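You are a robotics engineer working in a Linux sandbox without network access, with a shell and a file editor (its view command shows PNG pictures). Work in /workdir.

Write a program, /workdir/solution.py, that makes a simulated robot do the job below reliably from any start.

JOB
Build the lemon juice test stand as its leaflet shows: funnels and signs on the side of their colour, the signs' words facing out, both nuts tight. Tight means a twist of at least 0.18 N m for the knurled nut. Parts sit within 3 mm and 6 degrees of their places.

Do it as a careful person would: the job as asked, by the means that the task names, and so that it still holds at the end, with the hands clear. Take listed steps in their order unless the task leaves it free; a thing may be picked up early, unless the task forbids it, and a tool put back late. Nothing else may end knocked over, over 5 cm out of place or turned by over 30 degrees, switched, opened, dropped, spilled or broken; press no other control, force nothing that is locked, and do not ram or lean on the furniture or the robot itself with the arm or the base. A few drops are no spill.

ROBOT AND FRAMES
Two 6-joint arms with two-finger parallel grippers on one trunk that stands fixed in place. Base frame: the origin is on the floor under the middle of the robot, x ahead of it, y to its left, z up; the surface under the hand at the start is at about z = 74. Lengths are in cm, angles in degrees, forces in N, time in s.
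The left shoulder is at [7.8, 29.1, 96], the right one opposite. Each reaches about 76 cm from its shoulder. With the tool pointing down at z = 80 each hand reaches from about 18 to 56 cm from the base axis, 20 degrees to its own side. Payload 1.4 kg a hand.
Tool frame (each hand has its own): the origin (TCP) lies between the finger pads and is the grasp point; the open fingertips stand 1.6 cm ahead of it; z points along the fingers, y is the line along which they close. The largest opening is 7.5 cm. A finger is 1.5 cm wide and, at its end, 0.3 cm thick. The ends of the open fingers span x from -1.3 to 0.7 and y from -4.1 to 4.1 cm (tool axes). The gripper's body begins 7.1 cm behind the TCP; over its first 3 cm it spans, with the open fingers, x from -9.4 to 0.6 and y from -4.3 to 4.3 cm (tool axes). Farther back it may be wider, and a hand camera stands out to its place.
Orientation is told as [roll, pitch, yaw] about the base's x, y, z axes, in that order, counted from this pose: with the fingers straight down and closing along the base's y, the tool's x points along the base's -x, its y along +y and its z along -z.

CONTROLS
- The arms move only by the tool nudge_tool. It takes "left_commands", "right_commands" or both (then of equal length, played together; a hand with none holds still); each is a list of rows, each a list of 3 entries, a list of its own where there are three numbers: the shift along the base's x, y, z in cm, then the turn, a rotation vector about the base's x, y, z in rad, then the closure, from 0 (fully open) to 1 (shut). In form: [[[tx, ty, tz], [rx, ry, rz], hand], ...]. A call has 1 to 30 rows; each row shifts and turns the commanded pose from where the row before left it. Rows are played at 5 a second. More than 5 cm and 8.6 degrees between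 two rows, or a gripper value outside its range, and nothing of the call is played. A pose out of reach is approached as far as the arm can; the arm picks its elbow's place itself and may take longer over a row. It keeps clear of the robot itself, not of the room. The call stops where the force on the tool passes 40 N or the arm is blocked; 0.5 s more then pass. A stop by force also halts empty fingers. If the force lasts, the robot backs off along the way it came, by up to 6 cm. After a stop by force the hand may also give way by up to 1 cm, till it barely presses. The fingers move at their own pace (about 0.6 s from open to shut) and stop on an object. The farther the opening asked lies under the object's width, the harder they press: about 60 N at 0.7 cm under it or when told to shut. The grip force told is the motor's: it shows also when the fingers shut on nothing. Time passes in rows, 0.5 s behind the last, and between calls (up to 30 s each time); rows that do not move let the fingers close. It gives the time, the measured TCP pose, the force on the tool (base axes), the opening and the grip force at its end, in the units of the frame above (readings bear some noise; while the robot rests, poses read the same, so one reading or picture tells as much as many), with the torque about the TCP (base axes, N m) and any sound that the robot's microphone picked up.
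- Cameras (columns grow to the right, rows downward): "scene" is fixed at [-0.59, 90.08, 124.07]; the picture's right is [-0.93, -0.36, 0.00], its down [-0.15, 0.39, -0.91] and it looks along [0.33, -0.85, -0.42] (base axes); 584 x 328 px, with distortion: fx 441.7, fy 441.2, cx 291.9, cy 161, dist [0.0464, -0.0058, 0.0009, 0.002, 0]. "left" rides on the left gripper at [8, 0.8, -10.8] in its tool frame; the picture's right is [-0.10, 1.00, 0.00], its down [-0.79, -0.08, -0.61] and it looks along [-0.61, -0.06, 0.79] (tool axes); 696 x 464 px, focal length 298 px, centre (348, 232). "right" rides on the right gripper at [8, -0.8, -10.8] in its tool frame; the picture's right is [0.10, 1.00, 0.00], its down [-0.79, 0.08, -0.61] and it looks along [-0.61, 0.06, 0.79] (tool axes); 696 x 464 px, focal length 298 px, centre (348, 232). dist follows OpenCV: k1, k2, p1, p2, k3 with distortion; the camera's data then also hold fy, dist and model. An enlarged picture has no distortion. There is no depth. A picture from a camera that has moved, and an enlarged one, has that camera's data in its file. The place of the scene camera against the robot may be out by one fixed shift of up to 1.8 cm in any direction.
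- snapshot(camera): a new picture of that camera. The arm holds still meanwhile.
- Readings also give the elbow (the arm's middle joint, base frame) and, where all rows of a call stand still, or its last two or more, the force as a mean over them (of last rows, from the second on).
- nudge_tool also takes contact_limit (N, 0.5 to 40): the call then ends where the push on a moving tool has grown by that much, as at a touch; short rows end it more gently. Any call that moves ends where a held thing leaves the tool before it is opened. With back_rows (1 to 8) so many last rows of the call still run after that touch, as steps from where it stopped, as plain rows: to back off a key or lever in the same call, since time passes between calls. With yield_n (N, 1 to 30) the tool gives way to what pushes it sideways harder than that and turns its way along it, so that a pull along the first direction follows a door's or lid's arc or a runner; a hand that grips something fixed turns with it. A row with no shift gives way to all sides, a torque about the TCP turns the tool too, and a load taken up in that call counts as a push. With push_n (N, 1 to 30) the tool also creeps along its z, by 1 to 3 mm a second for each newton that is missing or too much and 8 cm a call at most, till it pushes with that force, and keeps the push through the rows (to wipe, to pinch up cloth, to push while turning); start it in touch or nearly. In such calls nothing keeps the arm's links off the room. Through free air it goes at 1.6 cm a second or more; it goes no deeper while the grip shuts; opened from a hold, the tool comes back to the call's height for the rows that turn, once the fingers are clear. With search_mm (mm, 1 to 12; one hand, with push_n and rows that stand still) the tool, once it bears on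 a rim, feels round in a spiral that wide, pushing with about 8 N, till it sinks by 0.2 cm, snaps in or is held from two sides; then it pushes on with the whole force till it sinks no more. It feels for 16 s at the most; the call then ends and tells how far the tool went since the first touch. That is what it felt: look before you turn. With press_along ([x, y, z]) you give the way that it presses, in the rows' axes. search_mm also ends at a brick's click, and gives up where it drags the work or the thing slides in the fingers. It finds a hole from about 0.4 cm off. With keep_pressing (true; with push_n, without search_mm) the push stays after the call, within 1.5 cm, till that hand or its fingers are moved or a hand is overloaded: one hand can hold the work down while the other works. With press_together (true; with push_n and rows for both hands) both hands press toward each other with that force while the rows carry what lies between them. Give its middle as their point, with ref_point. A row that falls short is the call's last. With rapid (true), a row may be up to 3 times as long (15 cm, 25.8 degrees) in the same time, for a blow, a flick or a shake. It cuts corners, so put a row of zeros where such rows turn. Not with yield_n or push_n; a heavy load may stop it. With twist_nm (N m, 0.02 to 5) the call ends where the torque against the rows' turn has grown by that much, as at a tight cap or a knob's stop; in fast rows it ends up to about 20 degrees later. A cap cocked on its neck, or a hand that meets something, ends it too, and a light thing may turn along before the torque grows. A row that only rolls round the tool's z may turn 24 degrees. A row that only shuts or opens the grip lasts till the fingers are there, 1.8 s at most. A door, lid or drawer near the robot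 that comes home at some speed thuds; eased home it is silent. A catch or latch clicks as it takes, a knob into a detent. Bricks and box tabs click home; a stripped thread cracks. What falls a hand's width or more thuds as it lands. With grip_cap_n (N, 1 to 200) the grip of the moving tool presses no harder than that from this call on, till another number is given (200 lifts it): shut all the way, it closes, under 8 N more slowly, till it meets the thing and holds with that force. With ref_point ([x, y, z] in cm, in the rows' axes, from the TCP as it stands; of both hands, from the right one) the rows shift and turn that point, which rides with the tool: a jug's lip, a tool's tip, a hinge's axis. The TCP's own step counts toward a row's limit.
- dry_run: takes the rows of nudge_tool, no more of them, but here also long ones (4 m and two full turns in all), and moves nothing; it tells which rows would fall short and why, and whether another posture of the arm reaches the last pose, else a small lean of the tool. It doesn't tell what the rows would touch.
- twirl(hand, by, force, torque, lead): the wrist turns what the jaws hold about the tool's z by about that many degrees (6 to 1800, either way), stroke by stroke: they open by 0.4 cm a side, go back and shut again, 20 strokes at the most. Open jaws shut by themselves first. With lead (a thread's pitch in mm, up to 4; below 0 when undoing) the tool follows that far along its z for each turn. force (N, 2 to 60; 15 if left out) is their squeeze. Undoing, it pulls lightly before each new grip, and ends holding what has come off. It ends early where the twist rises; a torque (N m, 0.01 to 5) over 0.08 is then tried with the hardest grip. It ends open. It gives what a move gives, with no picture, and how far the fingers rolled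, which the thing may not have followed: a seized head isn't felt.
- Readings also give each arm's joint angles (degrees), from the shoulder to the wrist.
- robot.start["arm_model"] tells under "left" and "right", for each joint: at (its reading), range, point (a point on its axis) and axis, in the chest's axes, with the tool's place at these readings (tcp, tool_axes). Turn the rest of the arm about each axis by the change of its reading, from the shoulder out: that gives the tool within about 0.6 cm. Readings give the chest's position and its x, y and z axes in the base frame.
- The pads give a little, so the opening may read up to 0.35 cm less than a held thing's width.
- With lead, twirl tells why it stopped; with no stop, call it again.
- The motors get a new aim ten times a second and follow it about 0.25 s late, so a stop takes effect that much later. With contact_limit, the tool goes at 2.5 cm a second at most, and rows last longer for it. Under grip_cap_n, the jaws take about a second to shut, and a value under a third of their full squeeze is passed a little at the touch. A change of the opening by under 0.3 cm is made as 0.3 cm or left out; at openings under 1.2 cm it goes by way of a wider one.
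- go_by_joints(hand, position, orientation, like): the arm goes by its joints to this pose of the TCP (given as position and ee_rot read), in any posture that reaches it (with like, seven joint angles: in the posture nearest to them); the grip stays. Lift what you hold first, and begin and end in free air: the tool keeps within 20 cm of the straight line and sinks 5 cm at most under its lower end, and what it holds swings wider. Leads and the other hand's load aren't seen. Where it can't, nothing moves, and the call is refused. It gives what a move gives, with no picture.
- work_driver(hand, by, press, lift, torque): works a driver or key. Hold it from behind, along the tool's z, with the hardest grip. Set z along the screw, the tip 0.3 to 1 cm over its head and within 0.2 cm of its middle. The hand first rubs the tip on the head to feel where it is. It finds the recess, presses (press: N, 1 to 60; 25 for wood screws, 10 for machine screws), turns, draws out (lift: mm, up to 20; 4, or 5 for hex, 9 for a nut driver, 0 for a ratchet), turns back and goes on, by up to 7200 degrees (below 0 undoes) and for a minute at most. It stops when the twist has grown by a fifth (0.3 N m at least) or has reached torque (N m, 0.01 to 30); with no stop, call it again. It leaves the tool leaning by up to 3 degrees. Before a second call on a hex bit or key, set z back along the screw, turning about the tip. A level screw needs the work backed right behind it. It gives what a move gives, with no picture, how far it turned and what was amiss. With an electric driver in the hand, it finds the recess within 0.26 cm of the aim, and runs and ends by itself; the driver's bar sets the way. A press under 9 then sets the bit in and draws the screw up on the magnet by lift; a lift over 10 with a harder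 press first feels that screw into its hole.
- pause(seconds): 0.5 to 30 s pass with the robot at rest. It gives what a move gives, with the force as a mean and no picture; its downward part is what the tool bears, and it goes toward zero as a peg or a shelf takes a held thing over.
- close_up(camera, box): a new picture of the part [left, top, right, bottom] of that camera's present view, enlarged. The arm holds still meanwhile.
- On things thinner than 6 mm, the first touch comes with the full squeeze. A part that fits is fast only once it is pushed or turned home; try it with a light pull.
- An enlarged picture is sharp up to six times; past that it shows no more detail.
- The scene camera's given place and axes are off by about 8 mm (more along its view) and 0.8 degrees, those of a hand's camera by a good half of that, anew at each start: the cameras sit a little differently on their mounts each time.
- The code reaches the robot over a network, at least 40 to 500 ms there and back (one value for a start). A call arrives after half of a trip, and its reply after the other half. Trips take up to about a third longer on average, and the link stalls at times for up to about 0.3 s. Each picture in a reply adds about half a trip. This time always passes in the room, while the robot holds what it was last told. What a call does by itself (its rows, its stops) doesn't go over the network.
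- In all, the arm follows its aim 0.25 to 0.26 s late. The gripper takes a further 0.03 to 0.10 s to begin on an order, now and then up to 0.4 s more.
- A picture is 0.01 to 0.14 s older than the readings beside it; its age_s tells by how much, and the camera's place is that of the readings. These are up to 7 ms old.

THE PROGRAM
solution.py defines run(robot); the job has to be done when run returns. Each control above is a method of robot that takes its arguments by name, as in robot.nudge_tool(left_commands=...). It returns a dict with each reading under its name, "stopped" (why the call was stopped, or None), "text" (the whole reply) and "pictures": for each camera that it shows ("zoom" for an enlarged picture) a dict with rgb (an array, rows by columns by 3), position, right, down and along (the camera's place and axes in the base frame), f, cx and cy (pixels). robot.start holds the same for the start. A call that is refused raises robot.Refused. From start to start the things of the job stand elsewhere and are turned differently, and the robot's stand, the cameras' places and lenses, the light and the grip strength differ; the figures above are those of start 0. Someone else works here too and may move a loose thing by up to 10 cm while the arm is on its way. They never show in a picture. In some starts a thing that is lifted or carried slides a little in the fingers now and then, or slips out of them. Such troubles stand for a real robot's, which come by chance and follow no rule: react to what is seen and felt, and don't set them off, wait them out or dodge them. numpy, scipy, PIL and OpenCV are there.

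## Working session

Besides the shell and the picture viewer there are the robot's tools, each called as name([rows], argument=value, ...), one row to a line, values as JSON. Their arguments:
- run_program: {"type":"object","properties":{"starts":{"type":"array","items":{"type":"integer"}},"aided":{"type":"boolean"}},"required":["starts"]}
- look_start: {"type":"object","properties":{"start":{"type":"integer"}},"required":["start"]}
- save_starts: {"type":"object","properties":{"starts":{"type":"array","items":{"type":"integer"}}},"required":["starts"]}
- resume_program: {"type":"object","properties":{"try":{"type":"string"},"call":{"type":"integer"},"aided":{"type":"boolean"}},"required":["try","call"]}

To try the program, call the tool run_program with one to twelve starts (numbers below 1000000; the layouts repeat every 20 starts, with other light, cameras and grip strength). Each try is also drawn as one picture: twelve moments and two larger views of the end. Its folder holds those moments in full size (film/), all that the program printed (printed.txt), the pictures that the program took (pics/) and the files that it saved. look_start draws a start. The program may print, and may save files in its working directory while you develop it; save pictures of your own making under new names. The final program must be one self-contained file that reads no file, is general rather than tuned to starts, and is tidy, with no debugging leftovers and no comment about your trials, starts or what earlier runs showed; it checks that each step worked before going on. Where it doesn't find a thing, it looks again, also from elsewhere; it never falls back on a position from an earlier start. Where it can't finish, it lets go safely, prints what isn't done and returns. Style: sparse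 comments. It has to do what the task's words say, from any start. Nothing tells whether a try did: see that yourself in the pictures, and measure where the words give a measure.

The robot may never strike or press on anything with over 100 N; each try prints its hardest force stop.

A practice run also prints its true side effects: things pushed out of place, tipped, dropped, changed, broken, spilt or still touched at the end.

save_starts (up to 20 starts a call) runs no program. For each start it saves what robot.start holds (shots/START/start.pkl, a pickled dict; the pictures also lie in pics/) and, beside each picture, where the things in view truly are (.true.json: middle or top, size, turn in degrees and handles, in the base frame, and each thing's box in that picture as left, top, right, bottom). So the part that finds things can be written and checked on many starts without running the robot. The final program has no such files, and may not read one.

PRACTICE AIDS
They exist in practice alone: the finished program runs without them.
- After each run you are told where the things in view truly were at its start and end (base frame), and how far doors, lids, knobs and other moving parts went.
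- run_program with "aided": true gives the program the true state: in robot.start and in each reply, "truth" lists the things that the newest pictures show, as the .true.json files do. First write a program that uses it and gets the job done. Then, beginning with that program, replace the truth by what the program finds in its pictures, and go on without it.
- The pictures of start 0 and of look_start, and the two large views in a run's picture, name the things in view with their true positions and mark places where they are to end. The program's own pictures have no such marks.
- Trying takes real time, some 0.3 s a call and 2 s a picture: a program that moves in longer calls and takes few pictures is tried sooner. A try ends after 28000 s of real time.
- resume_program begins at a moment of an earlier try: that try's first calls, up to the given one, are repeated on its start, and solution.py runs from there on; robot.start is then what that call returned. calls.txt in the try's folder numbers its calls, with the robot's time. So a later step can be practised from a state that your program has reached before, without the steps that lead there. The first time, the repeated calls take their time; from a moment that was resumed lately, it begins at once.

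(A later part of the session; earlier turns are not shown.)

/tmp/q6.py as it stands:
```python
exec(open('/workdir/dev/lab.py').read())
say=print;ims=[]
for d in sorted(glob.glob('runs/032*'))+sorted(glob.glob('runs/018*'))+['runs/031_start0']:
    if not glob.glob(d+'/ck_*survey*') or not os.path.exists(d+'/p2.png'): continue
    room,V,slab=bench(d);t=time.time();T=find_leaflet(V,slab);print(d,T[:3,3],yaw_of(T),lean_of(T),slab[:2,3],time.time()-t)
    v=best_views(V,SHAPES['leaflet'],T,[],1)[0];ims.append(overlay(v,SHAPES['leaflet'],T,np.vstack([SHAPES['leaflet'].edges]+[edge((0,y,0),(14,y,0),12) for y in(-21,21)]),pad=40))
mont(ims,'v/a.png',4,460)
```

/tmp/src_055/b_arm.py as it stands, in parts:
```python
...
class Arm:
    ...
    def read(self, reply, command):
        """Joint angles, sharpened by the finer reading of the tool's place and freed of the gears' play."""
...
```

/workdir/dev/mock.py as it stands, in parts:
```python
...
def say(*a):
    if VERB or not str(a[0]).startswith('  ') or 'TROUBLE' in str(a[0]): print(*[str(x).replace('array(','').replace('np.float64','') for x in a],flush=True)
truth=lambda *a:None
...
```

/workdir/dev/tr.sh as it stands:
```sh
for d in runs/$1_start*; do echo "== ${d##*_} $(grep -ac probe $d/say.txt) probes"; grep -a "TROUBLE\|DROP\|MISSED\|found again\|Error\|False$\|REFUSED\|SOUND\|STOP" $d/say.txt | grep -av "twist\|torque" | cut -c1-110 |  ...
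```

run_program(starts=[184,185,186,187,188,189,190,191,197,203], aided=true)

```text
start 184: the program ran to its end; ended at 1920 s after 974 calls; force stops 0; side effects: none; picture: runs/057_start184/film.png
truly, at the start (base frame, cm): marble slab middle [50.4, 0.3, 75.1], turned -88.0 degrees; funnel bridge middle [34.8, 7.8, 74.6], turned -79.0 degrees; square post middle [56.1, 37.6, 81.4], turned -88.0 degrees; test glass middle [40.4, 38.7, 77.8], turned 7.0 degrees; blue sign middle [50.6, 29.3, 77.7], turned -88.0 degrees; blue funnel middle [60.9, -40.3, 76.7], turned 150.0 degrees; pip sieve middle [36.3, -16.1, 75.6], turned -70.0 degrees; reamer cone middle [25.4, -11.9, 76.7], turned -121.0 degrees; square post middle [56.4, 30.4, 81.4], turned -88.0 degrees; test glass middle [28.2, 39.3, 77.8], turned 68.0 degrees; red sign middle [50.2, 38.1, 77.7], turned -88.0 degrees; red funnel middle [49.3, -21.5, 76.7], turned -84.0 degrees; pip sieve middle [41.3, -35.0, 75.6], turned 161.0 degrees; reamer cone middle [25.7, -29.8, 76.7], turned -123.0 degrees; knurled nut middle [39.2, 31.6, 74.8], turned 21.0 degrees; knurled nut middle [23.2, -1.8, 74.8], turned -147.0 degrees
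truly, at the end (base frame, cm): marble slab middle [50.4, 0.3, 75.1], turned -88.0 degrees; funnel bridge middle [51.3, 0.3, 87.0], turned -87.0 degrees; square post middle [50.8, 12.8, 81.6], turned -90.0 degrees; test glass middle [51.5, -4.8, 79.3], turned -51.0 degrees; blue sign middle [45.7, 10.8, 77.5], turned -88.0 degrees; blue funnel middle [50.2, 5.5, 87.9], turned -88.0 degrees; pip sieve middle [51.7, -4.8, 91.2], turned -88.0 degrees; reamer cone middle [51.7, -4.9, 92.7], turned -178.0 degrees; square post middle [51.9, -12.1, 81.6], turned -180.0 degrees; test glass middle [51.1, 5.6, 79.3], turned -18.0 degrees; red sign middle [46.6, -10.7, 77.5], turned -88.0 degrees; red funnel middle [50.7, -4.8, 87.9], turned -89.0 degrees; pip sieve middle [51.2, 5.6, 91.2], turned -88.0 degrees; reamer cone middle [51.3, 5.5, 92.7], turned -88.0 degrees; knurled nut middle [50.8, 12.8, 88.4], turned 84.0 degrees; knurled nut middle [51.9, -12.1, 88.4], turned -97.0 degrees
The stand is built.

start 185: the program ran to its end; ended at 2198 s after 1054 calls; force stops 0; side effects: none; picture: runs/057_start185/film.png
truly, at the start (base frame, cm): marble slab middle [58.4, -1.2, 75.1], turned -77.0 degrees; funnel bridge middle [42.0, 1.1, 74.6], turned -96.0 degrees; square post middle [68.4, 31.9, 81.4], turned -90.0 degrees; test glass middle [38.9, 27.7, 77.8], turned -57.0 degrees; blue sign middle [62.7, 23.9, 77.7], turned -90.0 degrees; blue funnel middle [69.5, -43.1, 76.7], turned 81.0 degrees; pip sieve middle [42.1, -44.9, 75.6], turned -159.0 degrees; reamer cone middle [38.9, -30.5, 76.7], turned 129.0 degrees; square post middle [68.5, 24.7, 81.4], turned -90.0 degrees; test glass middle [51.0, 35.8, 77.8], turned 174.0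 degrees; red sign middle [62.6, 32.7, 77.7], turned -90.0 degrees; red funnel middle [61.9, -24.5, 76.7], turned -83.0 degrees; pip sieve middle [48.9, -25.7, 75.6], turned 3.0 degrees; reamer cone middle [54.1, -50.5, 76.7], turned -141.0 degrees; knurled nut middle [45.3, 22.8, 74.8], turned -81.0 degrees; knurled nut middle [33.7, 12.4, 74.8], turned -95.0 degrees
truly, at the end (base frame, cm): marble slab middle [58.4, -1.2, 75.1], turned -77.0 degrees; funnel bridge middle [59.3, -1.0, 87.0], turned -77.0 degrees; square post middle [56.6, 11.3, 81.6], turned -169.0 degrees; test glass middle [60.5, -6.0, 79.3], turned -87.0 degrees; blue sign middle [51.9, 8.5, 77.5], turned -77.0 degrees; blue funnel middle [57.3, 4.0, 87.9], turned -78.0 degrees; pip sieve middle [58.2, 4.3, 91.2], turned -168.0 degrees; reamer cone middle [60.6, -6.0, 92.7], turned -168.0 degrees; square post middle [62.1, -13.2, 81.6], turned -169.0 degrees; test glass middle [58.3, 4.1, 79.3], turned 140.0 degrees; red sign middle [56.7, -12.6, 77.5], turned -77.0 degrees; red funnel middle [59.6, -6.2, 87.9], turned -77.0 degrees; pip sieve middle [60.6, -6.0, 91.2], turned 12.0 degrees; reamer cone middle [58.3, 4.3, 92.7], turned -78.0 degrees; knurled nut middle [56.6, 11.3, 88.4], turned 177.0 degrees; knurled nut middle [62.1, -13.2, 88.4], turned -171.0 degrees
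The stand is built.

start 186: the program ran to its end; ended at 2232 s after 951 calls; force stops 0; side effects: none; picture: runs/057_start186/film.png
truly, at the start (base frame, cm): marble slab middle [47.3, -4.6, 75.1], turned -95.0 degrees; funnel bridge middle [32.9, -5.1, 74.6], turned -99.0 degrees; square post middle [55.6, 24.4, 81.4], turned -103.0 degrees; test glass middle [23.8, 6.8, 77.8], turned 177.0 degrees; blue sign middle [48.1, 17.9, 77.7], turned -103.0 degrees; blue funnel middle [51.6, -39.6, 76.7], turned -171.0 degrees; pip sieve middle [34.2, -29.4, 75.6], turned -32.0 degrees; reamer cone middle [22.3, -10.5, 76.7], turned 155.0 degrees; square post middle [54.0, 17.4, 81.4], turned -103.0 degrees; test glass middle [31.9, 26.6, 77.8], turned -8.0 degrees; red sign middle [50.1, 26.5, 77.7], turned -103.0 degrees; red funnel middle [51.5, -27.2, 76.7], turned -93.0 degrees; pip sieve middle [28.2, -47.7, 75.6], turned -142.0 degrees; reamer cone middle [40.0, -40.9, 76.7], turned 64.0 degrees; knurled nut middle [38.0, 17.3, 74.8], turned -160.0 degrees; knurled nut middle [28.3, 18.2, 74.8], turned 131.0 degrees
truly, at the end (base frame, cm): marble slab middle [47.3, -4.6, 75.1], turned -95.0 degrees; funnel bridge middle [48.2, -4.6, 87.0], turned -95.0 degrees; square post middle [49.4, 7.8, 81.6], turned -97.0 degrees; test glass middle [47.8, -9.8, 79.3], turned 142.0 degrees; blue sign middle [44.0, 6.5, 77.5], turned -95.0 degrees; blue funnel middle [47.8, 0.8, 87.9], turned -96.0 degrees; pip sieve middle [48.0, -9.7, 91.2], turned -5.0 degrees; reamer cone middle [47.9, -9.7, 92.7], turned 85.0 degrees; square post middle [47.3, -17.1, 81.6], turned 173.0 degrees; test glass middle [48.7, 0.6, 79.3], turned -28.0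 degrees; red sign middle [42.3, -15.0, 77.5], turned -95.0 degrees; red funnel middle [47.0, -9.6, 87.9], turned -94.0 degrees; pip sieve middle [48.8, 0.7, 91.2], turned -5.0 degrees; reamer cone middle [48.9, 0.7, 92.7], turned 85.0 degrees; knurled nut middle [47.3, -17.1, 88.4], turned 43.0 degrees; knurled nut middle [49.4, 7.8, 88.4], turned 106.0 degrees
The stand is built.

start 187: the program ran to its end; ended at 2233 s after 1027 calls; force stops 0; side effects: none; picture: runs/057_start187/film.png
truly, at the start (base frame, cm): marble slab middle [54.9, 2.7, 75.1], turned -75.0 degrees; funnel bridge middle [36.5, 1.5, 74.6], turned -91.0 degrees; square post middle [60.2, 32.2, 81.4], turned -94.0 degrees; test glass middle [32.3, 22.5, 77.8], turned -73.0 degrees; blue sign middle [53.9, 24.7, 77.7], turned -94.0 degrees; blue funnel middle [75.3, -34.0, 76.7], turned -168.0 degrees; pip sieve middle [39.6, -19.6, 75.6], turned 176.0 degrees; reamer cone middle [25.8, -27.3, 76.7], turned 147.0 degrees; square post middle [59.8, 25.1, 81.4], turned -94.0 degrees; test glass middle [42.4, 34.1, 77.8], turned -138.0 degrees; red sign middle [54.5, 33.4, 77.7], turned -94.0 degrees; red funnel middle [55.6, -21.5, 76.7], turned 173.0 degrees; pip sieve middle [51.0, -34.0, 75.6], turned 165.0 degrees; reamer cone middle [36.8, -44.2, 76.7], turned -48.0 degrees; knurled nut middle [43.3, 43.3, 74.8], turned -138.0 degrees; knurled nut middle [26.7, 12.0, 74.8], turned -108.0 degrees
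truly, at the end (base frame, cm): marble slab middle [54.9, 2.7, 75.1], turned -75.0 degrees; funnel bridge middle [55.8, 3.0, 87.0], turned -75.0 degrees; square post middle [52.6, 15.0, 81.6], turned -78.0 degrees; test glass middle [57.2, -2.1, 79.3], turned -56.0 degrees; blue sign middle [48.1, 12.1, 77.5], turned -75.0 degrees; blue funnel middle [53.6, 7.8, 87.9], turned -71.0 degrees; pip sieve middle [57.1, -1.9, 91.2], turned -166.0 degrees; reamer cone middle [57.1, -1.8, 92.7], turned -166.0 degrees; square post middle [59.1, -9.1, 81.6], turned -167.0 degrees; test glass middle [54.5, 8.0, 79.3], turned 178.0 degrees; red sign middle [53.7, -8.9, 77.5], turned -75.0 degrees; red funnel middle [56.2, -2.2, 87.9], turned -75.0 degrees; pip sieve middle [54.5, 8.2, 91.2], turned -166.0 degrees; reamer cone middle [54.5, 8.2, 92.7], turned 14.0 degrees; knurled nut middle [52.6, 15.0, 88.4], turned 153.0 degrees; knurled nut middle [59.1, -9.1, 88.4], turned 158.0 degrees
The stand is built.

start 188: the program ran to its end; ended at 2067 s after 1005 calls; force stops 0; side effects: none; picture: runs/057_start188/film.png
truly, at the start (base frame, cm): marble slab middle [52.3, 8.3, 75.1], turned 99.0 degrees; funnel bridge middle [34.4, -13.3, 74.6], turned -86.0 degrees; square post middle [60.2, 44.1, 81.4], turned -71.0 degrees; test glass middle [36.0, 23.8, 77.8], turned -20.0 degrees; blue sign middle [57.4, 34.6, 77.7], turned -71.0 degrees; blue funnel middle [61.4, -30.3, 76.7], turned -100.0 degrees; pip sieve middle [48.9, -15.7, 75.6], turned -67.0 degrees; reamer cone middle [54.3, -40.4, 76.7], turned 140.0 degrees; square post middle [62.6, 37.3, 81.4], turned -71.0 degrees; test glass middle [75.6, 30.8, 77.8], turned 94.0 degrees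; red sign middle [54.4, 42.9, 77.7], turned -71.0 degrees; red funnel middle [61.6, -15.5, 76.7], turned -93.0 degrees; pip sieve middle [48.5, -28.7, 75.6], turned -90.0 degrees; reamer cone middle [72.0, -27.0, 76.7], turned -92.0 degrees; knurled nut middle [45.0, 47.9, 74.8], turned -156.0 degrees; knurled nut middle [35.5, 30.9, 74.8], turned 5.0 degrees
truly, at the end (base frame, cm): marble slab middle [52.3, 8.3, 75.1], turned 99.0 degrees; funnel bridge middle [51.3, 8.1, 87.0], turned -81.0 degrees; square post middle [53.2, -4.2, 81.6], turned -84.0 degrees; test glass middle [50.4, 13.4, 79.3], turned -26.0 degrees; blue sign middle [58.1, -1.8, 77.5], turned 99.0 degrees; blue funnel middle [53.1, 3.2, 87.9], turned 99.0 degrees; pip sieve middle [50.6, 13.2, 91.2], turned 9.0 degrees; reamer cone middle [52.3, 3.1, 92.7], turned -170.0 degrees; square post middle [49.4, 20.5, 81.6], turned -84.0 degrees; test glass middle [52.0, 3.0, 79.3], turned 59.0 degrees; red sign middle [54.7, 19.7, 77.5], turned 98.0 degrees; red funnel middle [51.5, 13.3, 87.9], turned 99.0 degrees; pip sieve middle [52.3, 3.1, 91.2], turned -81.0 degrees; reamer cone middle [50.6, 13.2, 92.7], turned -81.0 degrees; knurled nut middle [53.2, -4.2, 88.4], turned 106.0 degrees; knurled nut middle [49.4, 20.5, 88.4], turned 40.0 degrees
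The stand is built.

start 189: the program ran to its end; ended at 1813 s after 966 calls; force stops 0; side effects: none; picture: runs/057_start189/film.png
truly, at the start (base frame, cm): marble slab middle [55.0, 8.3, 75.1], turned -81.0 degrees; funnel bridge middle [39.3, 5.6, 74.6], turned -97.0 degrees; square post middle [55.7, 37.7, 81.4], turned -90.0 degrees; test glass middle [38.8, 44.4, 77.8], turned 39.0 degrees; blue sign middle [49.9, 29.7, 77.7], turned -90.0 degrees; blue funnel middle [59.5, -37.7, 76.7], turned 129.0 degrees; pip sieve middle [41.3, -17.3, 75.6], turned -75.0 degrees; reamer cone middle [28.9, -10.3, 76.7], turned 172.0 degrees; square post middle [55.7, 30.5, 81.4], turned -90.0 degrees; test glass middle [32.5, 25.1, 77.8], turned 109.0 degrees; red sign middle [49.9, 38.5, 77.7], turned -90.0 degrees; red funnel middle [57.1, -14.4, 76.7], turned -80.0 degrees; pip sieve middle [40.6, -28.9, 75.6], turned -97.0 degrees; reamer cone middle [29.9, -20.4, 76.7], turned -113.0 degrees; knurled nut middle [38.7, 28.6, 74.8], turned 49.0 degrees; knurled nut middle [28.1, 11.5, 74.8], turned -154.0 degrees
truly, at the end (base frame, cm): marble slab middle [55.0, 8.3, 75.1], turned -81.0 degrees; funnel bridge middle [56.0, 8.3, 87.0], turned -81.0 degrees; square post middle [54.1, 20.8, 81.6], turned -84.0 degrees; test glass middle [55.1, 13.6, 79.3], turned -13.0 degrees; blue sign middle [49.2, 18.3, 77.5], turned -81.0 degrees; blue funnel middle [54.2, 13.3, 87.9], turned -82.0 degrees; pip sieve middle [56.8, 3.2, 91.2], turned 8.0 degrees; reamer cone middle [56.8, 3.2, 92.7], turned -172.0 degrees; square post middle [57.8, -4.0, 81.6], turned -174.0 degrees; test glass middle [56.8, 3.2, 79.3], turned 116.0 degrees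; red sign middle [52.5, -3.1, 77.5], turned -82.0 degrees; red funnel middle [55.9, 3.0, 87.9], turned -81.0 degrees; pip sieve middle [55.1, 13.5, 91.2], turned 8.0 degrees; reamer cone middle [55.1, 13.5, 92.7], turned -82.0 degrees; knurled nut middle [54.1, 20.8, 88.4], turned -127.0 degrees; knurled nut middle [57.8, -4.0, 88.4], turned 119.0 degrees
The stand is built.

start 190: the program ran to its end; ended at 1908 s after 943 calls; force stops 0; side effects: none; picture: runs/057_start190/film.png
truly, at the start (base frame, cm): marble slab middle [55.4, 12.6, 75.1], turned -96.0 degrees; funnel bridge middle [38.5, 13.2, 74.6], turned 94.0 degrees; square post middle [53.4, 42.4, 81.4], turned -93.0 degrees; test glass middle [49.1, 60.0, 77.8], turned 72.0 degrees; blue sign middle [47.1, 34.8, 77.7], turned -93.0 degrees; blue funnel middle [64.6, -23.1, 76.7], turned -64.0 degrees; pip sieve middle [51.2, -21.3, 75.6], turned 90.0 degrees; reamer cone middle [29.6, -13.3, 76.7], turned 4.0 degrees; square post middle [52.9, 35.2, 81.4], turned -93.0 degrees; test glass middle [65.9, 41.0, 77.8], turned 42.0 degrees; red sign middle [47.6, 43.6, 77.7], turned -93.0 degrees; red funnel middle [58.6, -9.8, 76.7], turned 106.0 degrees; pip sieve middle [40.3, -31.7, 75.6], turned -96.0 degrees; reamer cone middle [37.7, -19.7, 76.7], turned 82.0 degrees; knurled nut middle [29.2, 27.1, 74.8], turned 174.0 degrees; knurled nut middle [52.5, 50.9, 74.8], turned -13.0 degrees
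truly, at the end (base frame, cm): marble slab middle [55.4, 12.6, 75.1], turned -96.0 degrees; funnel bridge middle [56.4, 12.5, 87.0], turned 84.0 degrees; square post middle [57.7, 24.9, 81.6], turned -98.0 degrees; test glass middle [56.9, 17.7, 79.3], turned -24.0 degrees; blue sign middle [52.3, 23.7, 77.5], turned -96.0 degrees; blue funnel middle [56.1, 17.7, 87.9], turned -95.0 degrees; pip sieve middle [56.0, 7.3, 91.2], turned 174.0 degrees; reamer cone middle [57.0, 17.7, 92.7], turned 83.0 degrees; square post middle [55.1, 0.0, 81.6], turned -98.0 degrees; test glass middle [55.8, 7.3, 79.3], turned -24.0 degrees; red sign middle [50.1, 2.3, 77.5], turned -96.0 degrees; red funnel middle [55.0, 7.4, 87.9], turned -95.0 degrees; pip sieve middle [57.0, 17.7, 91.2], turned -7.0 degrees; reamer cone middle [56.1, 7.3, 92.7], turned 84.0 degrees; knurled nut middle [55.1, 0.0, 88.4], turned 162.0 degrees; knurled nut middle [57.7, 24.9, 88.4], turned -80.0 degrees
The stand is built.

start 191: the program ran to its end; ended at 2570 s after 1073 calls; force stops 0; side effects: none; picture: runs/057_start191/film.png
truly, at the start (base frame, cm): marble slab middle [58.0, -1.2, 75.1], turned 80.0 degrees; funnel bridge middle [41.0, 0.0, 74.6], turned -95.0 degrees; square post middle [61.7, 33.3, 81.4], turned -93.0 degrees; test glass middle [30.5, -6.9, 77.8], turned -15.0 degrees; blue sign middle [55.5, 25.6, 77.7], turned -93.0 degrees; blue funnel middle [71.3, -45.9, 76.7], turned 121.0 degrees; pip sieve middle [50.5, -24.3, 75.6], turned -109.0 degrees; reamer cone middle [31.7, -15.3, 76.7], turned -78.0 degrees; square post middle [61.3, 26.1, 81.4], turned -93.0 degrees; test glass middle [76.3, 28.4, 77.8], turned -35.0 degrees;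 red sign middle [55.9, 34.4, 77.7], turned -93.0 degrees; red funnel middle [65.0, -30.8, 76.7], turned 86.0 degrees; pip sieve middle [45.6, -47.4, 75.6], turned 3.0 degrees; reamer cone middle [37.8, -30.0, 76.7], turned 153.0 degrees; knurled nut middle [41.1, 17.7, 74.8], turned -1.0 degrees; knurled nut middle [39.2, 35.1, 74.8], turned 98.0 degrees
truly, at the end (base frame, cm): marble slab middle [58.0, -1.2, 75.1], turned 80.0 degrees; funnel bridge middle [57.0, -0.9, 87.0], turned -100.0 degrees; square post middle [54.8, -13.3, 81.6], turned -102.0 degrees; test glass middle [57.8, 4.1, 79.3], turned 21.0 degrees; blue sign middle [60.3, -12.6, 77.5], turned 80.0 degrees; blue funnel middle [57.0, -6.3, 87.9], turned 80.0 degrees; pip sieve middle [57.7, 4.3, 91.2], turned -10.0 degrees; reamer cone middle [57.7, 4.3, 92.7], turned -10.0 degrees; square post middle [59.1, 11.3, 81.6], turned -102.0 degrees; test glass middle [56.0, -6.2, 79.3], turned -73.0 degrees; red sign middle [63.9, 8.8, 77.5], turned 80.0 degrees; red funnel middle [58.7, 4.1, 87.9], turned 81.0 degrees; pip sieve middle [56.1, -6.2, 91.2], turned -10.0 degrees; reamer cone middle [56.2, -6.2, 92.7], turned 170.0 degrees; knurled nut middle [59.1, 11.3, 88.4], turned -20.0 degrees; knurled nut middle [54.8, -13.3, 88.4], turned 175.0 degrees
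The stand is built.

start 197: the program ran to its end; ended at 1852 s after 919 calls; force stops 0; side effects: none; picture: runs/057_start197/film.png
truly, at the start (base frame, cm): marble slab middle [51.7, -1.5, 75.1], turned -95.0 degrees; funnel bridge middle [33.4, -1.1, 74.6], turned 76.0 degrees; square post middle [53.3, 29.4, 81.4], turned -94.0 degrees; test glass middle [57.8, 41.5, 77.8], turned 97.0 degrees; blue sign middle [46.9, 21.8, 77.7], turned -94.0 degrees; blue funnel middle [57.2, -36.8, 76.7], turned -97.0 degrees; pip sieve middle [40.0, -26.0, 75.6], turned -72.0 degrees; reamer cone middle [29.6, -21.2, 76.7], turned -116.0 degrees; square post middle [52.8, 22.2, 81.4], turned -94.0 degrees; test glass middle [30.6, 31.3, 77.8], turned -173.0 degrees; red sign middle [47.6, 30.6, 77.7], turned -94.0 degrees; red funnel middle [55.6, -24.0, 76.7], turned -106.0 degrees; pip sieve middle [41.4, -43.9, 75.6], turned -159.0 degrees; reamer cone middle [55.2, -48.5, 76.7], turned 119.0 degrees; knurled nut middle [41.0, 17.3, 74.8], turned 141.0 degrees; knurled nut middle [63.9, 39.2, 74.8], turned 81.0 degrees
truly, at the end (base frame, cm): marble slab middle [51.7, -1.6, 75.1], turned -95.0 degrees; funnel bridge middle [52.7, -1.7, 87.0], turned 86.0 degrees; square post middle [53.8, 10.8, 81.6], turned -97.0 degrees; test glass middle [53.2, 3.6, 79.3], turned 61.0 degrees; blue sign middle [48.5, 9.5, 77.5], turned -95.0 degrees; blue funnel middle [52.3, 3.6, 87.9], turned -95.0 degrees; pip sieve middle [52.2, -6.9, 91.2], turned -95.0 degrees; reamer cone middle [52.2, -6.9, 92.7], turned -96.0 degrees; square post middle [51.7, -14.1, 81.6], turned 173.0 degrees; test glass middle [52.3, -6.8, 79.3], turned -163.0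 degrees; red sign middle [46.6, -11.9, 77.5], turned -95.0 degrees; red funnel middle [51.3, -6.8, 87.9], turned -94.0 degrees; pip sieve middle [53.3, 3.5, 91.2], turned 175.0 degrees; reamer cone middle [53.3, 3.5, 92.7], turned 175.0 degrees; knurled nut middle [51.7, -14.1, 88.4], turned 60.0 degrees; knurled nut middle [53.8, 10.8, 88.4], turned 10.0 degrees
The stand is built.

start 203: the program ran to its end; ended at 2034 s after 1027 calls; force stops 0; side effects: none; picture: runs/057_start203/film.png
truly, at the start (base frame, cm): marble slab middle [58.3, -2.9, 75.1], turned -76.0 degrees; funnel bridge middle [38.9, -14.5, 74.6], turned -91.0 degrees; square post middle [62.1, 32.5, 81.4], turned -74.0 degrees; test glass middle [36.4, 6.2, 77.8], turned 34.0 degrees; blue sign middle [58.7, 23.2, 77.7], turned -74.0 degrees; blue funnel middle [63.3, -38.7, 76.7], turned -70.0 degrees; pip sieve middle [48.3, -27.5, 75.6], turned -89.0 degrees; reamer cone middle [38.7, -35.2, 76.7], turned -153.0 degrees; square post middle [64.1, 25.5, 81.4], turned -74.0 degrees; test glass middle [43.0, 16.4, 77.8], turned 123.0 degrees; red sign middle [56.3, 31.7, 77.7], turned -74.0 degrees; red funnel middle [60.0, -25.2, 76.7], turned -87.0 degrees; pip sieve middle [49.4, -47.3, 75.6], turned 26.0 degrees; reamer cone middle [35.6, -44.3, 76.7], turned 27.0 degrees; knurled nut middle [46.4, 27.3, 74.8], turned 107.0 degrees; knurled nut middle [36.8, 34.8, 74.8], turned -94.0 degrees
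truly, at the end (base frame, cm): marble slab middle [58.3, -2.9, 75.1], turned -76.0 degrees; funnel bridge middle [59.2, -2.6, 87.0], turned -75.0 degrees; square post middle [56.2, 9.5, 81.6], turned -78.0 degrees; test glass middle [60.5, -7.6, 79.3], turned -12.0 degrees; blue sign middle [51.6, 6.5, 77.5], turned -76.0 degrees; blue funnel middle [57.1, 2.3, 87.9], turned -75.0 degrees; pip sieve middle [60.7, -7.6, 91.2], turned -75.0 degrees; reamer cone middle [60.8, -7.6, 92.7], turned -75.0 degrees; square post middle [62.4, -14.7, 81.6], turned -168.0 degrees; test glass middle [58.0, 2.4, 79.3], turned 122.0 degrees; red sign middle [56.9, -14.4, 77.5], turned -76.0 degrees; red funnel middle [59.7, -7.9, 87.9], turned -76.0 degrees; pip sieve middle [58.1, 2.6, 91.2], turned 105.0 degrees; reamer cone middle [58.1, 2.6, 92.7], turned 105.0 degrees; knurled nut middle [56.2, 9.5, 88.4], turned -154.0 degrees; post holder middle [60.5, 28.3, 75.2], turned -74.0 degrees
The stand is built.
```

```bash
cd /workdir; python3 dev/q3.py 57 | cut -c1-12,90-; python3 dev/q3.py 57 | tail -8; python3 dev/q6.py 57 | sed 's/np.float64//g'; sh dev/tr.sh 057; grep -h -e CENTRE -e centred runs/057*/say.txt | cut -c1-100 | head -50; grep -h lifted runs/057*/say.txt | tr -s ' \n' ' '
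```

```text
057_start184 cone1 F+0.5,+0.8 S+1.2,+0.6 C+1.2,-0.4 | cone-1 F-0.9,+0.0 S-0.2,+0.7 C+0.8,-0.3
057_start185 cone1 F-0.4,+0.5 S+0.6,+0.4 C+0.6,+0.4 | cone-1 F+0.1,+1.0 S-0.0,+2.1 C+1.0,+2.1
057_start186 cone1 F+0.8,+2.0 S+1.6,+1.7 C+0.6,+1.7 | cone-1 F-0.2,+2.1 S+0.5,+2.1 C+1.5,+2.1
057_start187-2.2,+1.2 | cone1 F-1.1,+1.0 S-1.1,+1.6 C-1.1,+2.6 | cone-1 F-0.4,+1.2 S-0.2,+2.2 C-0.2,+2.2
057_start188 cone1 F+0.8,-1.3 S+1.0,-0.8 C+1.0,-0.8 | cone-1 F+0.6,+0.5 S+1.7,+0.9 C+1.7,+0.9
057_start189 cone1 F+0.2,-1.7 S-0.0,-1.2 C-0.0,-1.2 | cone-1 F-0.5,-1.6 S-0.7,-0.9 C-0.7,-0.9
057_start190one1 F+0.8,-0.1 S+2.5,-0.2 C+2.5,-0.2 | cone-1 F+0.9,-0.5 S+0.6,+0.3 C+0.6,+0.3
057_start191 S+1.9,+0.5 | cone1 F-1.4,+1.5 S-2.2,+2.1 C-2.2,+2.1 | cone-1 F-0.3,+0.1 S-0.1,-0.5 C+0.9,-0.5
057_start197+1.5,+0.1 | cone1 F-0.2,+0.0 S-1.4,-0.3 C-0.4,-0.3 | cone-1 F+0.8,+0.3 S+1.5,+0.1 C+1.5,+0.1
057_start203+0.9,+1.1 | cone1 F+0.7,+0.3 S+1.7,+1.0 C+2.7,+1.0 | cone-1 F-0.1,+1.5 S+0.9,+2.1 C+0.9,+2.1
('funn', 'F'
('siev', 'F'
('siev', 'S'
('cone', 'F'
('cone', 'S'
('cone', 'C'
('funn', 'C'
('siev', 'C'
('funn', 'S'
('siev', 'F') 20 [1.23 2.2 ]
('siev', 'S') 20 [1.71 2.97]
('cone', 'F') 20 [1.18 2.2 ]
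('cone', 'S') 20 [1.66 3.  ]
('cone', 'C') 20 [1.73 3.  ]
('funn', 'C') 2 [29.6  48.01]
('siev', 'C') 4 [14.06 48.01]
('funn', 'S') 2 [31.42 51.95]
sign 20 first ok 0.9 probes 22 max 2.0 low 2 ok|low 1.0 ok|high 0.89 came [0.1  0.29 0.57]
glass 20 first ok 1.0 probes 20 max 1.0 low 7 ok|low 1.0 ok|high 1.0 came [-0.09  0.1   0.35]
post 20 first ok 1.0 probes 20 max 1.0 low 1 ok|low 1.0 ok|high 1.0 came [0.13 0.31 0.5 ]
bridge 10 first ok 0.9 probes 11 max 2.0 low 1 ok|low 1.0 ok|high 0.89 came [0.13 0.31 0.52]
nut 20 first ok 0.95 probes 21 max 2.0 low 2 ok|low 0.5 ok|high 1.0 came [0.08 0.33 0.57]
funnel 20 first ok 1.0 probes 20 max 1.0 low 1 ok|low 1.0 ok|high 1.0 came [0.13 0.35 0.54]
sieve 20 first ok 1.0 probes 20 max 1.0 low 5 ok|low 1.0 ok|high 1.0 came [-0.11  0.25  0.46]
cone 20 first ok 1.0 probes 20 max 1.0 low 2 ok|low 1.0 ok|high 1.0 came [-0.03  0.42  0.84]
bridge [('057187', 0, (0.38), (0.57), (0.52), 3)]
nut [('057184', 0, (0.08), (-0.04), (0.29), 1)]
post []
funnel []
cone []
sieve []
sign [('057184', 0, (0.36), (0.69), (0.84), 3), ('057186', 0, (0.24), (0.38), (0.47), 1)]
glass []
== start184 17 probes
      1     TROUBLE the arm did not get there
== start185 15 probes
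      1    STOP 560 stopped in row 8 (left hand): the held thing left the tool; the commanded pose is now the measured
      1     DROP nut [46.   22.4  87.72]
      1     TROUBLE the nut has slipped out
      1     found again nut 1.45 [45.02 24.26 75.16] 90
== start186 16 probes
== start187 16 probes
      1     TROUBLE the red funnel is not where it was
      1     found again red funnel 1.3 [ 47.91 -18.04  76.49] 0
== start188 15 probes
      1     TROUBLE the red funnel is not where it was
      1     found again red funnel 1.23 [34.25  3.7  76.77] 0
      1    STOP 815 stopped in row 7 (right hand): the held thing left the tool; the commanded pose is now the measure
      1     DROP sieve [ 47.94 -15.39  75.84]
      1     TROUBLE the sieve has slipped out
      1     found again sieve 1.31 [ 48.08 -15.27  75.43] 0
== start189 15 probes
== start190 15 probes
== start191 15 probes
      1    STOP 857 stopped in row 7 (left hand): the held thing left the tool; the commanded pose is now the measured
      1     DROP sieve [37.36 -1.55 84.45]
      1     TROUBLE the sieve has slipped out
      1     found again sieve 1.24 [36.44 -0.29 75.74] 0
== start197 15 probes
      1    STOP 661 stopped in row 8 (left hand): the held thing left the tool; the commanded pose is now the measured
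== start203 15 probes
    CENTRE [-0.13 -0.03] [12.09  4.24] 0.7 904
    centred [ 0.09  0.03 -0.04 -0.06  0.34  0.01]
    CENTRE [-0.13 -0.03] [12.03  4.27] 0.69 911
    centred [-0.    0.01 -0.04  0.03  0.64 -0.45]
    CENTRE [-0.05  0.03] [  3.62 -14.87] 0.65 963
    CENTRE [-0.1  -0.01] [10.92  6.09] 0.63 982
    centred [-0.01  0.03 -0.07  0.09  0.32  0.17]
    CENTRE [-0.06 -0.02] [10.89  6.12] 0.63 988
    CENTRE [-0.08 -0.07] [11.3  6. ] 0.54 1026
    centred [-0.07  0.05 -0.03 -0.23  0.21 -0.04]
    CENTRE [-0.05 -0.07] [11.36  6.01] 0.51 1034
    centred [ 0.03  0.04 -0.12 -0.66  0.14  0.28]
    CENTRE [-0.07 -0.  ] [8.92 7.92] 0.65 863
    centred [ 0.03 -0.    0.07  0.04  0.54  0.01]
    CENTRE [-0.11 -0.04] [8.85 7.93] 0.66 873
    centred [-0.01 -0.03  0.06 -0.09  0.81 -0.04]
    CENTRE [-0.12  0.01] [13.17  2.01] 0.6 924
    centred [0.05 0.06 0.07 0.09 0.23 0.14]
    CENTRE [-0.11  0.01] [13.17  2.04] 0.61 930
    centred [0.07 0.02 0.07 0.2  0.53 0.28]
    CENTRE [ 0.01 -0.07] [11.83 -8.11] 0.57 962
    CENTRE [-0.07 -0.06] [11.82  7.48] 0.54 1000
    centred [ 0.    0.06  0.08 -0.24 -0.02 -0.11]
    CENTRE [-0.06 -0.06] [11.84  7.48] 0.49 1008
    centred [ 0.03  0.02  0.08 -0.47 -0.05 -0.24]
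    CENTRE [-0.02  0.01] [12.08  7.09] 0.53 943
    CENTRE [-0.11 -0.04] [11.67  7.01] 0.74 975
    centred [ 0.03  0.06  0.03 -0.06  0.08  0.1 ]
    CENTRE [-0.11 -0.04] [11.67  7.02] 0.76 987
    centred [ 0.02  0.06  0.08 -0.16  0.17  0.09]
    CENTRE [0.03 0.03] [ 9.24 -8.03] 0.55 906
    CENTRE [0.07 0.05] [ 8.8  -7.78] 0.64 947
    centred [ 0.02 -0.03  0.06  0.06 -0.24  0.04]
    CENTRE [-0.01  0.06] [ 8.75 -7.8 ] 0.64 955
    CENTRE [-0.1   0.06] [  7.9  -11.07] 0.61 881
    centred [ 0.02  0.02 -0.04  0.06  0.18  0.07]
    CENTRE [-0.09  0.05] [  7.9  -11.13] 0.6 890
    centred [ 0.07 -0.02 -0.03  0.15  0.18  0.11]
    CENTRE [-0.02 -0.04] [12.89  1.32] 0.65 932
    CENTRE [ 0.02 -0.01] [11.77 -5.69] 0.81 999
    CENTRE [-0.15 -0.01] [12.79  2.44] 0.76 1044
    centred [-0.01  0.02  0.08 -0.04  0.5   0.16]
    CENTRE [-0.09  0.02] [12.74  2.43] 0.78 1052
    centred [ 0.01 -0.    0.05  0.04  0.82 -0.01]
    CENTRE [-0.01 -0.01] [9.46 8.92] 0.5 861
    CENTRE [-0.1  -0.01] [10.47  9.96] 0.52 896
    centred [-0.01 -0.05  0.05 -0.04  0.21  0.08]
    CENTRE [-0.09 -0.03] [10.52 10.03] 0.51 902
    centred [0.03 0.05 0.05 0.11 0.36 0.18]
    CENTRE [-0.13 -0.04] [11.5   7.17] 0.63 948
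 lifted 0.01 0.66 lifted -0.18 0.65 lifted -0.06 0.05 lifted 0.08 0.13 lifted -0.37 0.7 lifted 0.06 -0.01 lifted -0.16 0.29 lifted 0.08 0.4 lifted -0.14 0.61 lifted -0.1 0.66 lifted -0.06 -0.07 lifted 0.03 -0.02 lifted 0.01 0.01 lifted 0.26 -0.0 lifted 0.16 0.16 lifted -0.48 -0.36 lifted 0.07 0.09 lifted 0.01 -0.06 lifted -0.01 0.08 lifted 0.06 0.07 lifted -0.04 0.01 lifted -0.04 0.29 lifted 0.0 0.01 lifted -0.15 -0.1 lifted 0.07 0.31 lifted -0.09 -0.01 lifted 0.07 0.14 lifted 0.03 0.47 lifted -0.12 0.05 lifted 0.09 0.28 lifted 0.02 0.15 lifted 0.29 0.12 lifted 0.19 0.12 lifted 0.07 0.2 lifted -0.11 -0.12 lifted -0.02 0.06 lifted -0.04 -0.0 lifted 0.04 0.1 lifted 0.08 0.76 lifted -0.05 0.47 lifted -0.13 -0.04 lifted 0.0 0.11 lifted 0.28 1.67 lifted 0.1 0.96 lifted 0.09 0.26 lifted -0.11 0.24 lifted 0.01 0.59 lifted -0.08 0.13 lifted 0.06 0.24 lifted -0.0 0.22 lifted 0.05 0.18 lifted 0.09 0.1 lifted 0.25 0.24 lifted 0.25 0.27 lifted 0.1 0.38 lifted -0.03 0.07 lifted 0.09 0.1 
```

View /workdir/runs/057_start203/film.png

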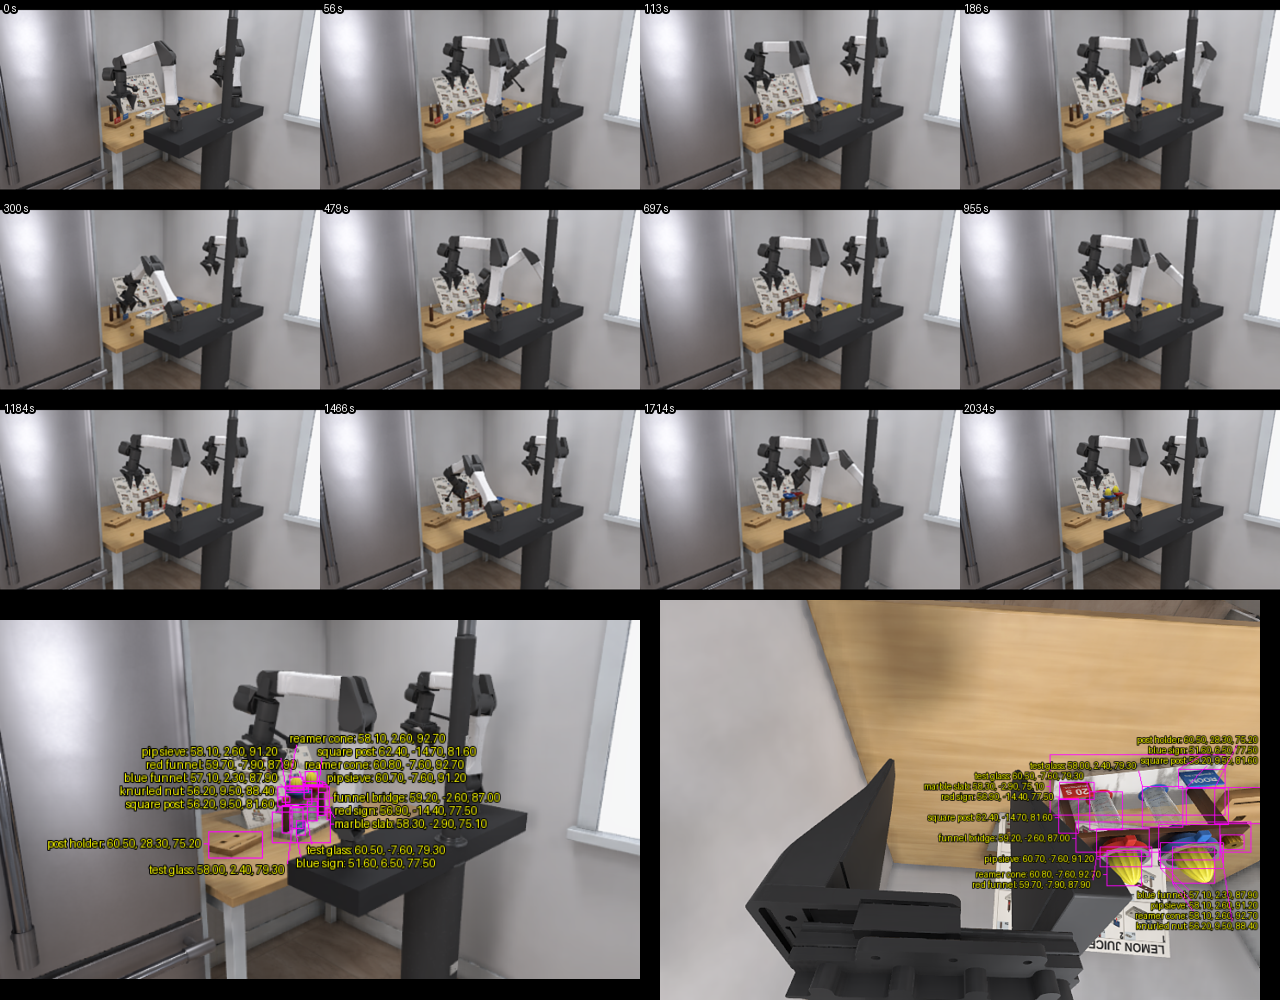

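```bash
cd /workdir && ls shots/0/pics start0/pics; python3 -c "
import json,glob
for f in glob.glob('shots/0/pics/*scene*.true.json'): print(open(f).read()[:1500])"; grep -n "TURN\|result" runs/057_start187/say.txt | tail -12; grep -B12 -A6 "did not get there" runs/057_start184/say.txt | cut -c1-170
```

```text
shots/0/pics:
000_left.json
000_left.png
000_left.true.json
000_right.json
000_right.png
000_right.true.json
000_scene.json
000_scene.png
000_scene.true.json

start0/pics:
000_left.json
000_left.png
000_right.json
000_right.png
000_scene.json
000_scene.png
{"time_s": 0.0, "things": [{"name": "marble slab", "centre": [44.0, 4.0, 75.1], "size": [29.6, 12.0, 2.2], "yaw": -101.0, "tilt": 0, "foot_top_z": [74.0, 76.2], "box": [185, 144, 300, 212]}, {"name": "funnel bridge", "centre": [30.9, 4.5, 74.6], "size": [28.4, 5.6, 1.2], "yaw": -90.0, "tilt": 0, "foot_top_z": [74.0, 75.2], "box": [261, 158, 327, 222]}, {"name": "square post", "centre": [52.0, 36.6, 81.4], "size": [1.8, 1.8, 14.0], "yaw": -79.0, "tilt": 0, "foot_top_z": [74.4, 88.4], "box": [119, 177, 136, 239]}, {"name": "test glass", "centre": [27.8, 44.2, 77.8], "size": [4.4, 4.4, 7.6], "yaw": -43.0, "tilt": 0, "foot_top_z": [74.0, 81.6], "box": [208, 260, 239, 318]}, {"name": "blue sign", "centre": [47.8, 27.7, 77.7], "size": [5.6, 0.4, 4.6], "yaw": -79.0, "tilt": 0, "foot_top_z": [75.4, 80.0], "box": [168, 193, 184, 223]}, {"name": "blue funnel", "centre": [66.7, -37.2, 76.7], "size": [8.5, 10.4, 5.4], "yaw": -74.0, "tilt": 0, "foot_top_z": [74.0, 79.4], "box": [225, 95, 257, 115]}, {"name": "pip sieve", "centre": [36.3, -21.1, 75.6], "size": [8.6, 8.6, 3.2], "yaw": 177.0, "tilt": 0, "foot_top_z": [74.0, 77.2], "box": [296, 133, 326, 150]}, {"name": "reamer cone", "centre": [21.5, 0.7, 76.7], "size": [4.8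, 4.8, 5.4], "yaw": 163.0, "tilt": 0, "foot_top_z": [74.0, 79.4], "box": [330, 167, 349, 193]}, {"name": "square post", "centre": [53.3, 29.5, 81.4], "size": [1.8, 1.8, 14.0], "yaw": -79.0, "tilt": 0, "foot_top_z": [74.4, 88.4], "box": [134, 159, 154, 218]}, {"name": "tes
292:    result [-0.15 -0.19 -0.04  0.04 -0.18 14.63] True
431:    result [-0.07  0.08  0.05  0.56  0.   29.89] True
690:    result [ 0.17 -0.04 -0.   -0.23 -0.21  1.02] True
718:    result [ 0.19 -0.15 -0.09 -0.46  0.8   1.67] True
746:    result [-0.15 -0.18 -0.04  0.19 -0.25 89.51] True
775:    result [-0.08 -0.24 -0.06  0.35 -0.27 89.9 ] True
810:    result [-0.02 -0.02  0.07  0.46  0.56 90.03] True
850:    result [-0.08 -0.03 -0.02  0.04 -0.41 89.88] True
856:    TURN red funnel [-1.42 -0.97 -1.16] 0.1
860:    TURN blue funnel [-0.88 -0.86 -0.89] 3.9
864:    TURN cone [ 0.03 -0.62  0.46] 0.0
868:    TURN cone [-0.04 -0.2  -0.29] 0.1
    base sieve 0.88 0.83 71 [-0.01  0.02  0.    0.    0.09  0.  ]
    CENTRE [-0.13 -0.03] [12.03  4.27] 0.69 911
    TRUE [('marble slab', [50.4, 0.3, 75.1], -88.0, 0), ('funnel bridge', [51.3, 0.3, 87.0], -87.0, 0), ('reamer cone', [51.8, -4.8, 92.7], -178.0, 1), ('reamer cone', [2
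     trim 3 [ 0.    0.   -0.02 -0.15 -0.68  0.47]
    centred [-0.    0.01 -0.04  0.03  0.64 -0.45]
    see cone 0.8 0.73 78 [ 0.12 -0.04  0.04  0.27  0.05  0.53]
    see cone 0.8 0.73 78 [ 0.11 -0.04 -0.03  0.27  0.04  0.54]
    result [-0.02 -0.12  0.03 -0.01 -0.16 -0.22] True
    TRUE [('reamer cone', [51.7, -4.9, 92.7], -178.0, 0), ('reamer cone', [25.7, -29.8, 76.7], -123.0, 0)]
CK 922 cone1 1802.4 1170 89
1802.4 923 cone [('pick', 'left', 42, [ 25.16, -29.82])), ('seat', 'left', 42, [50.39,  5.9 ]))]
   RESET ["left hand out of reach, approached as far as the arm can: row 11 (row 11: the arm would meet the robot's body; short by 1.5 cm and 0.0 degrees)"]
    TROUBLE the arm did not get there
1818.5 927 cone [('pick', 'left', 49, [ 25.16, -29.82])), ('seat', 'left', 49, [50.39,  5.9 ]))]
    see cone 0.85 0.77 119 [-0.06 -0.08  0.57 -0.23  0.23 -0.84]
    came [-0.06  0.03 -0.25  0.06  0.38 -0.02]
     trim 0 [-0.12  0.11 -0.38  0.1   0.45 -0.01]
    sank [ 0.06 -0.18  0.72 -0.83  0.    0.02]
    sank [-0.03 -0.13  0.55 -0.67  0.18  0.04]
```

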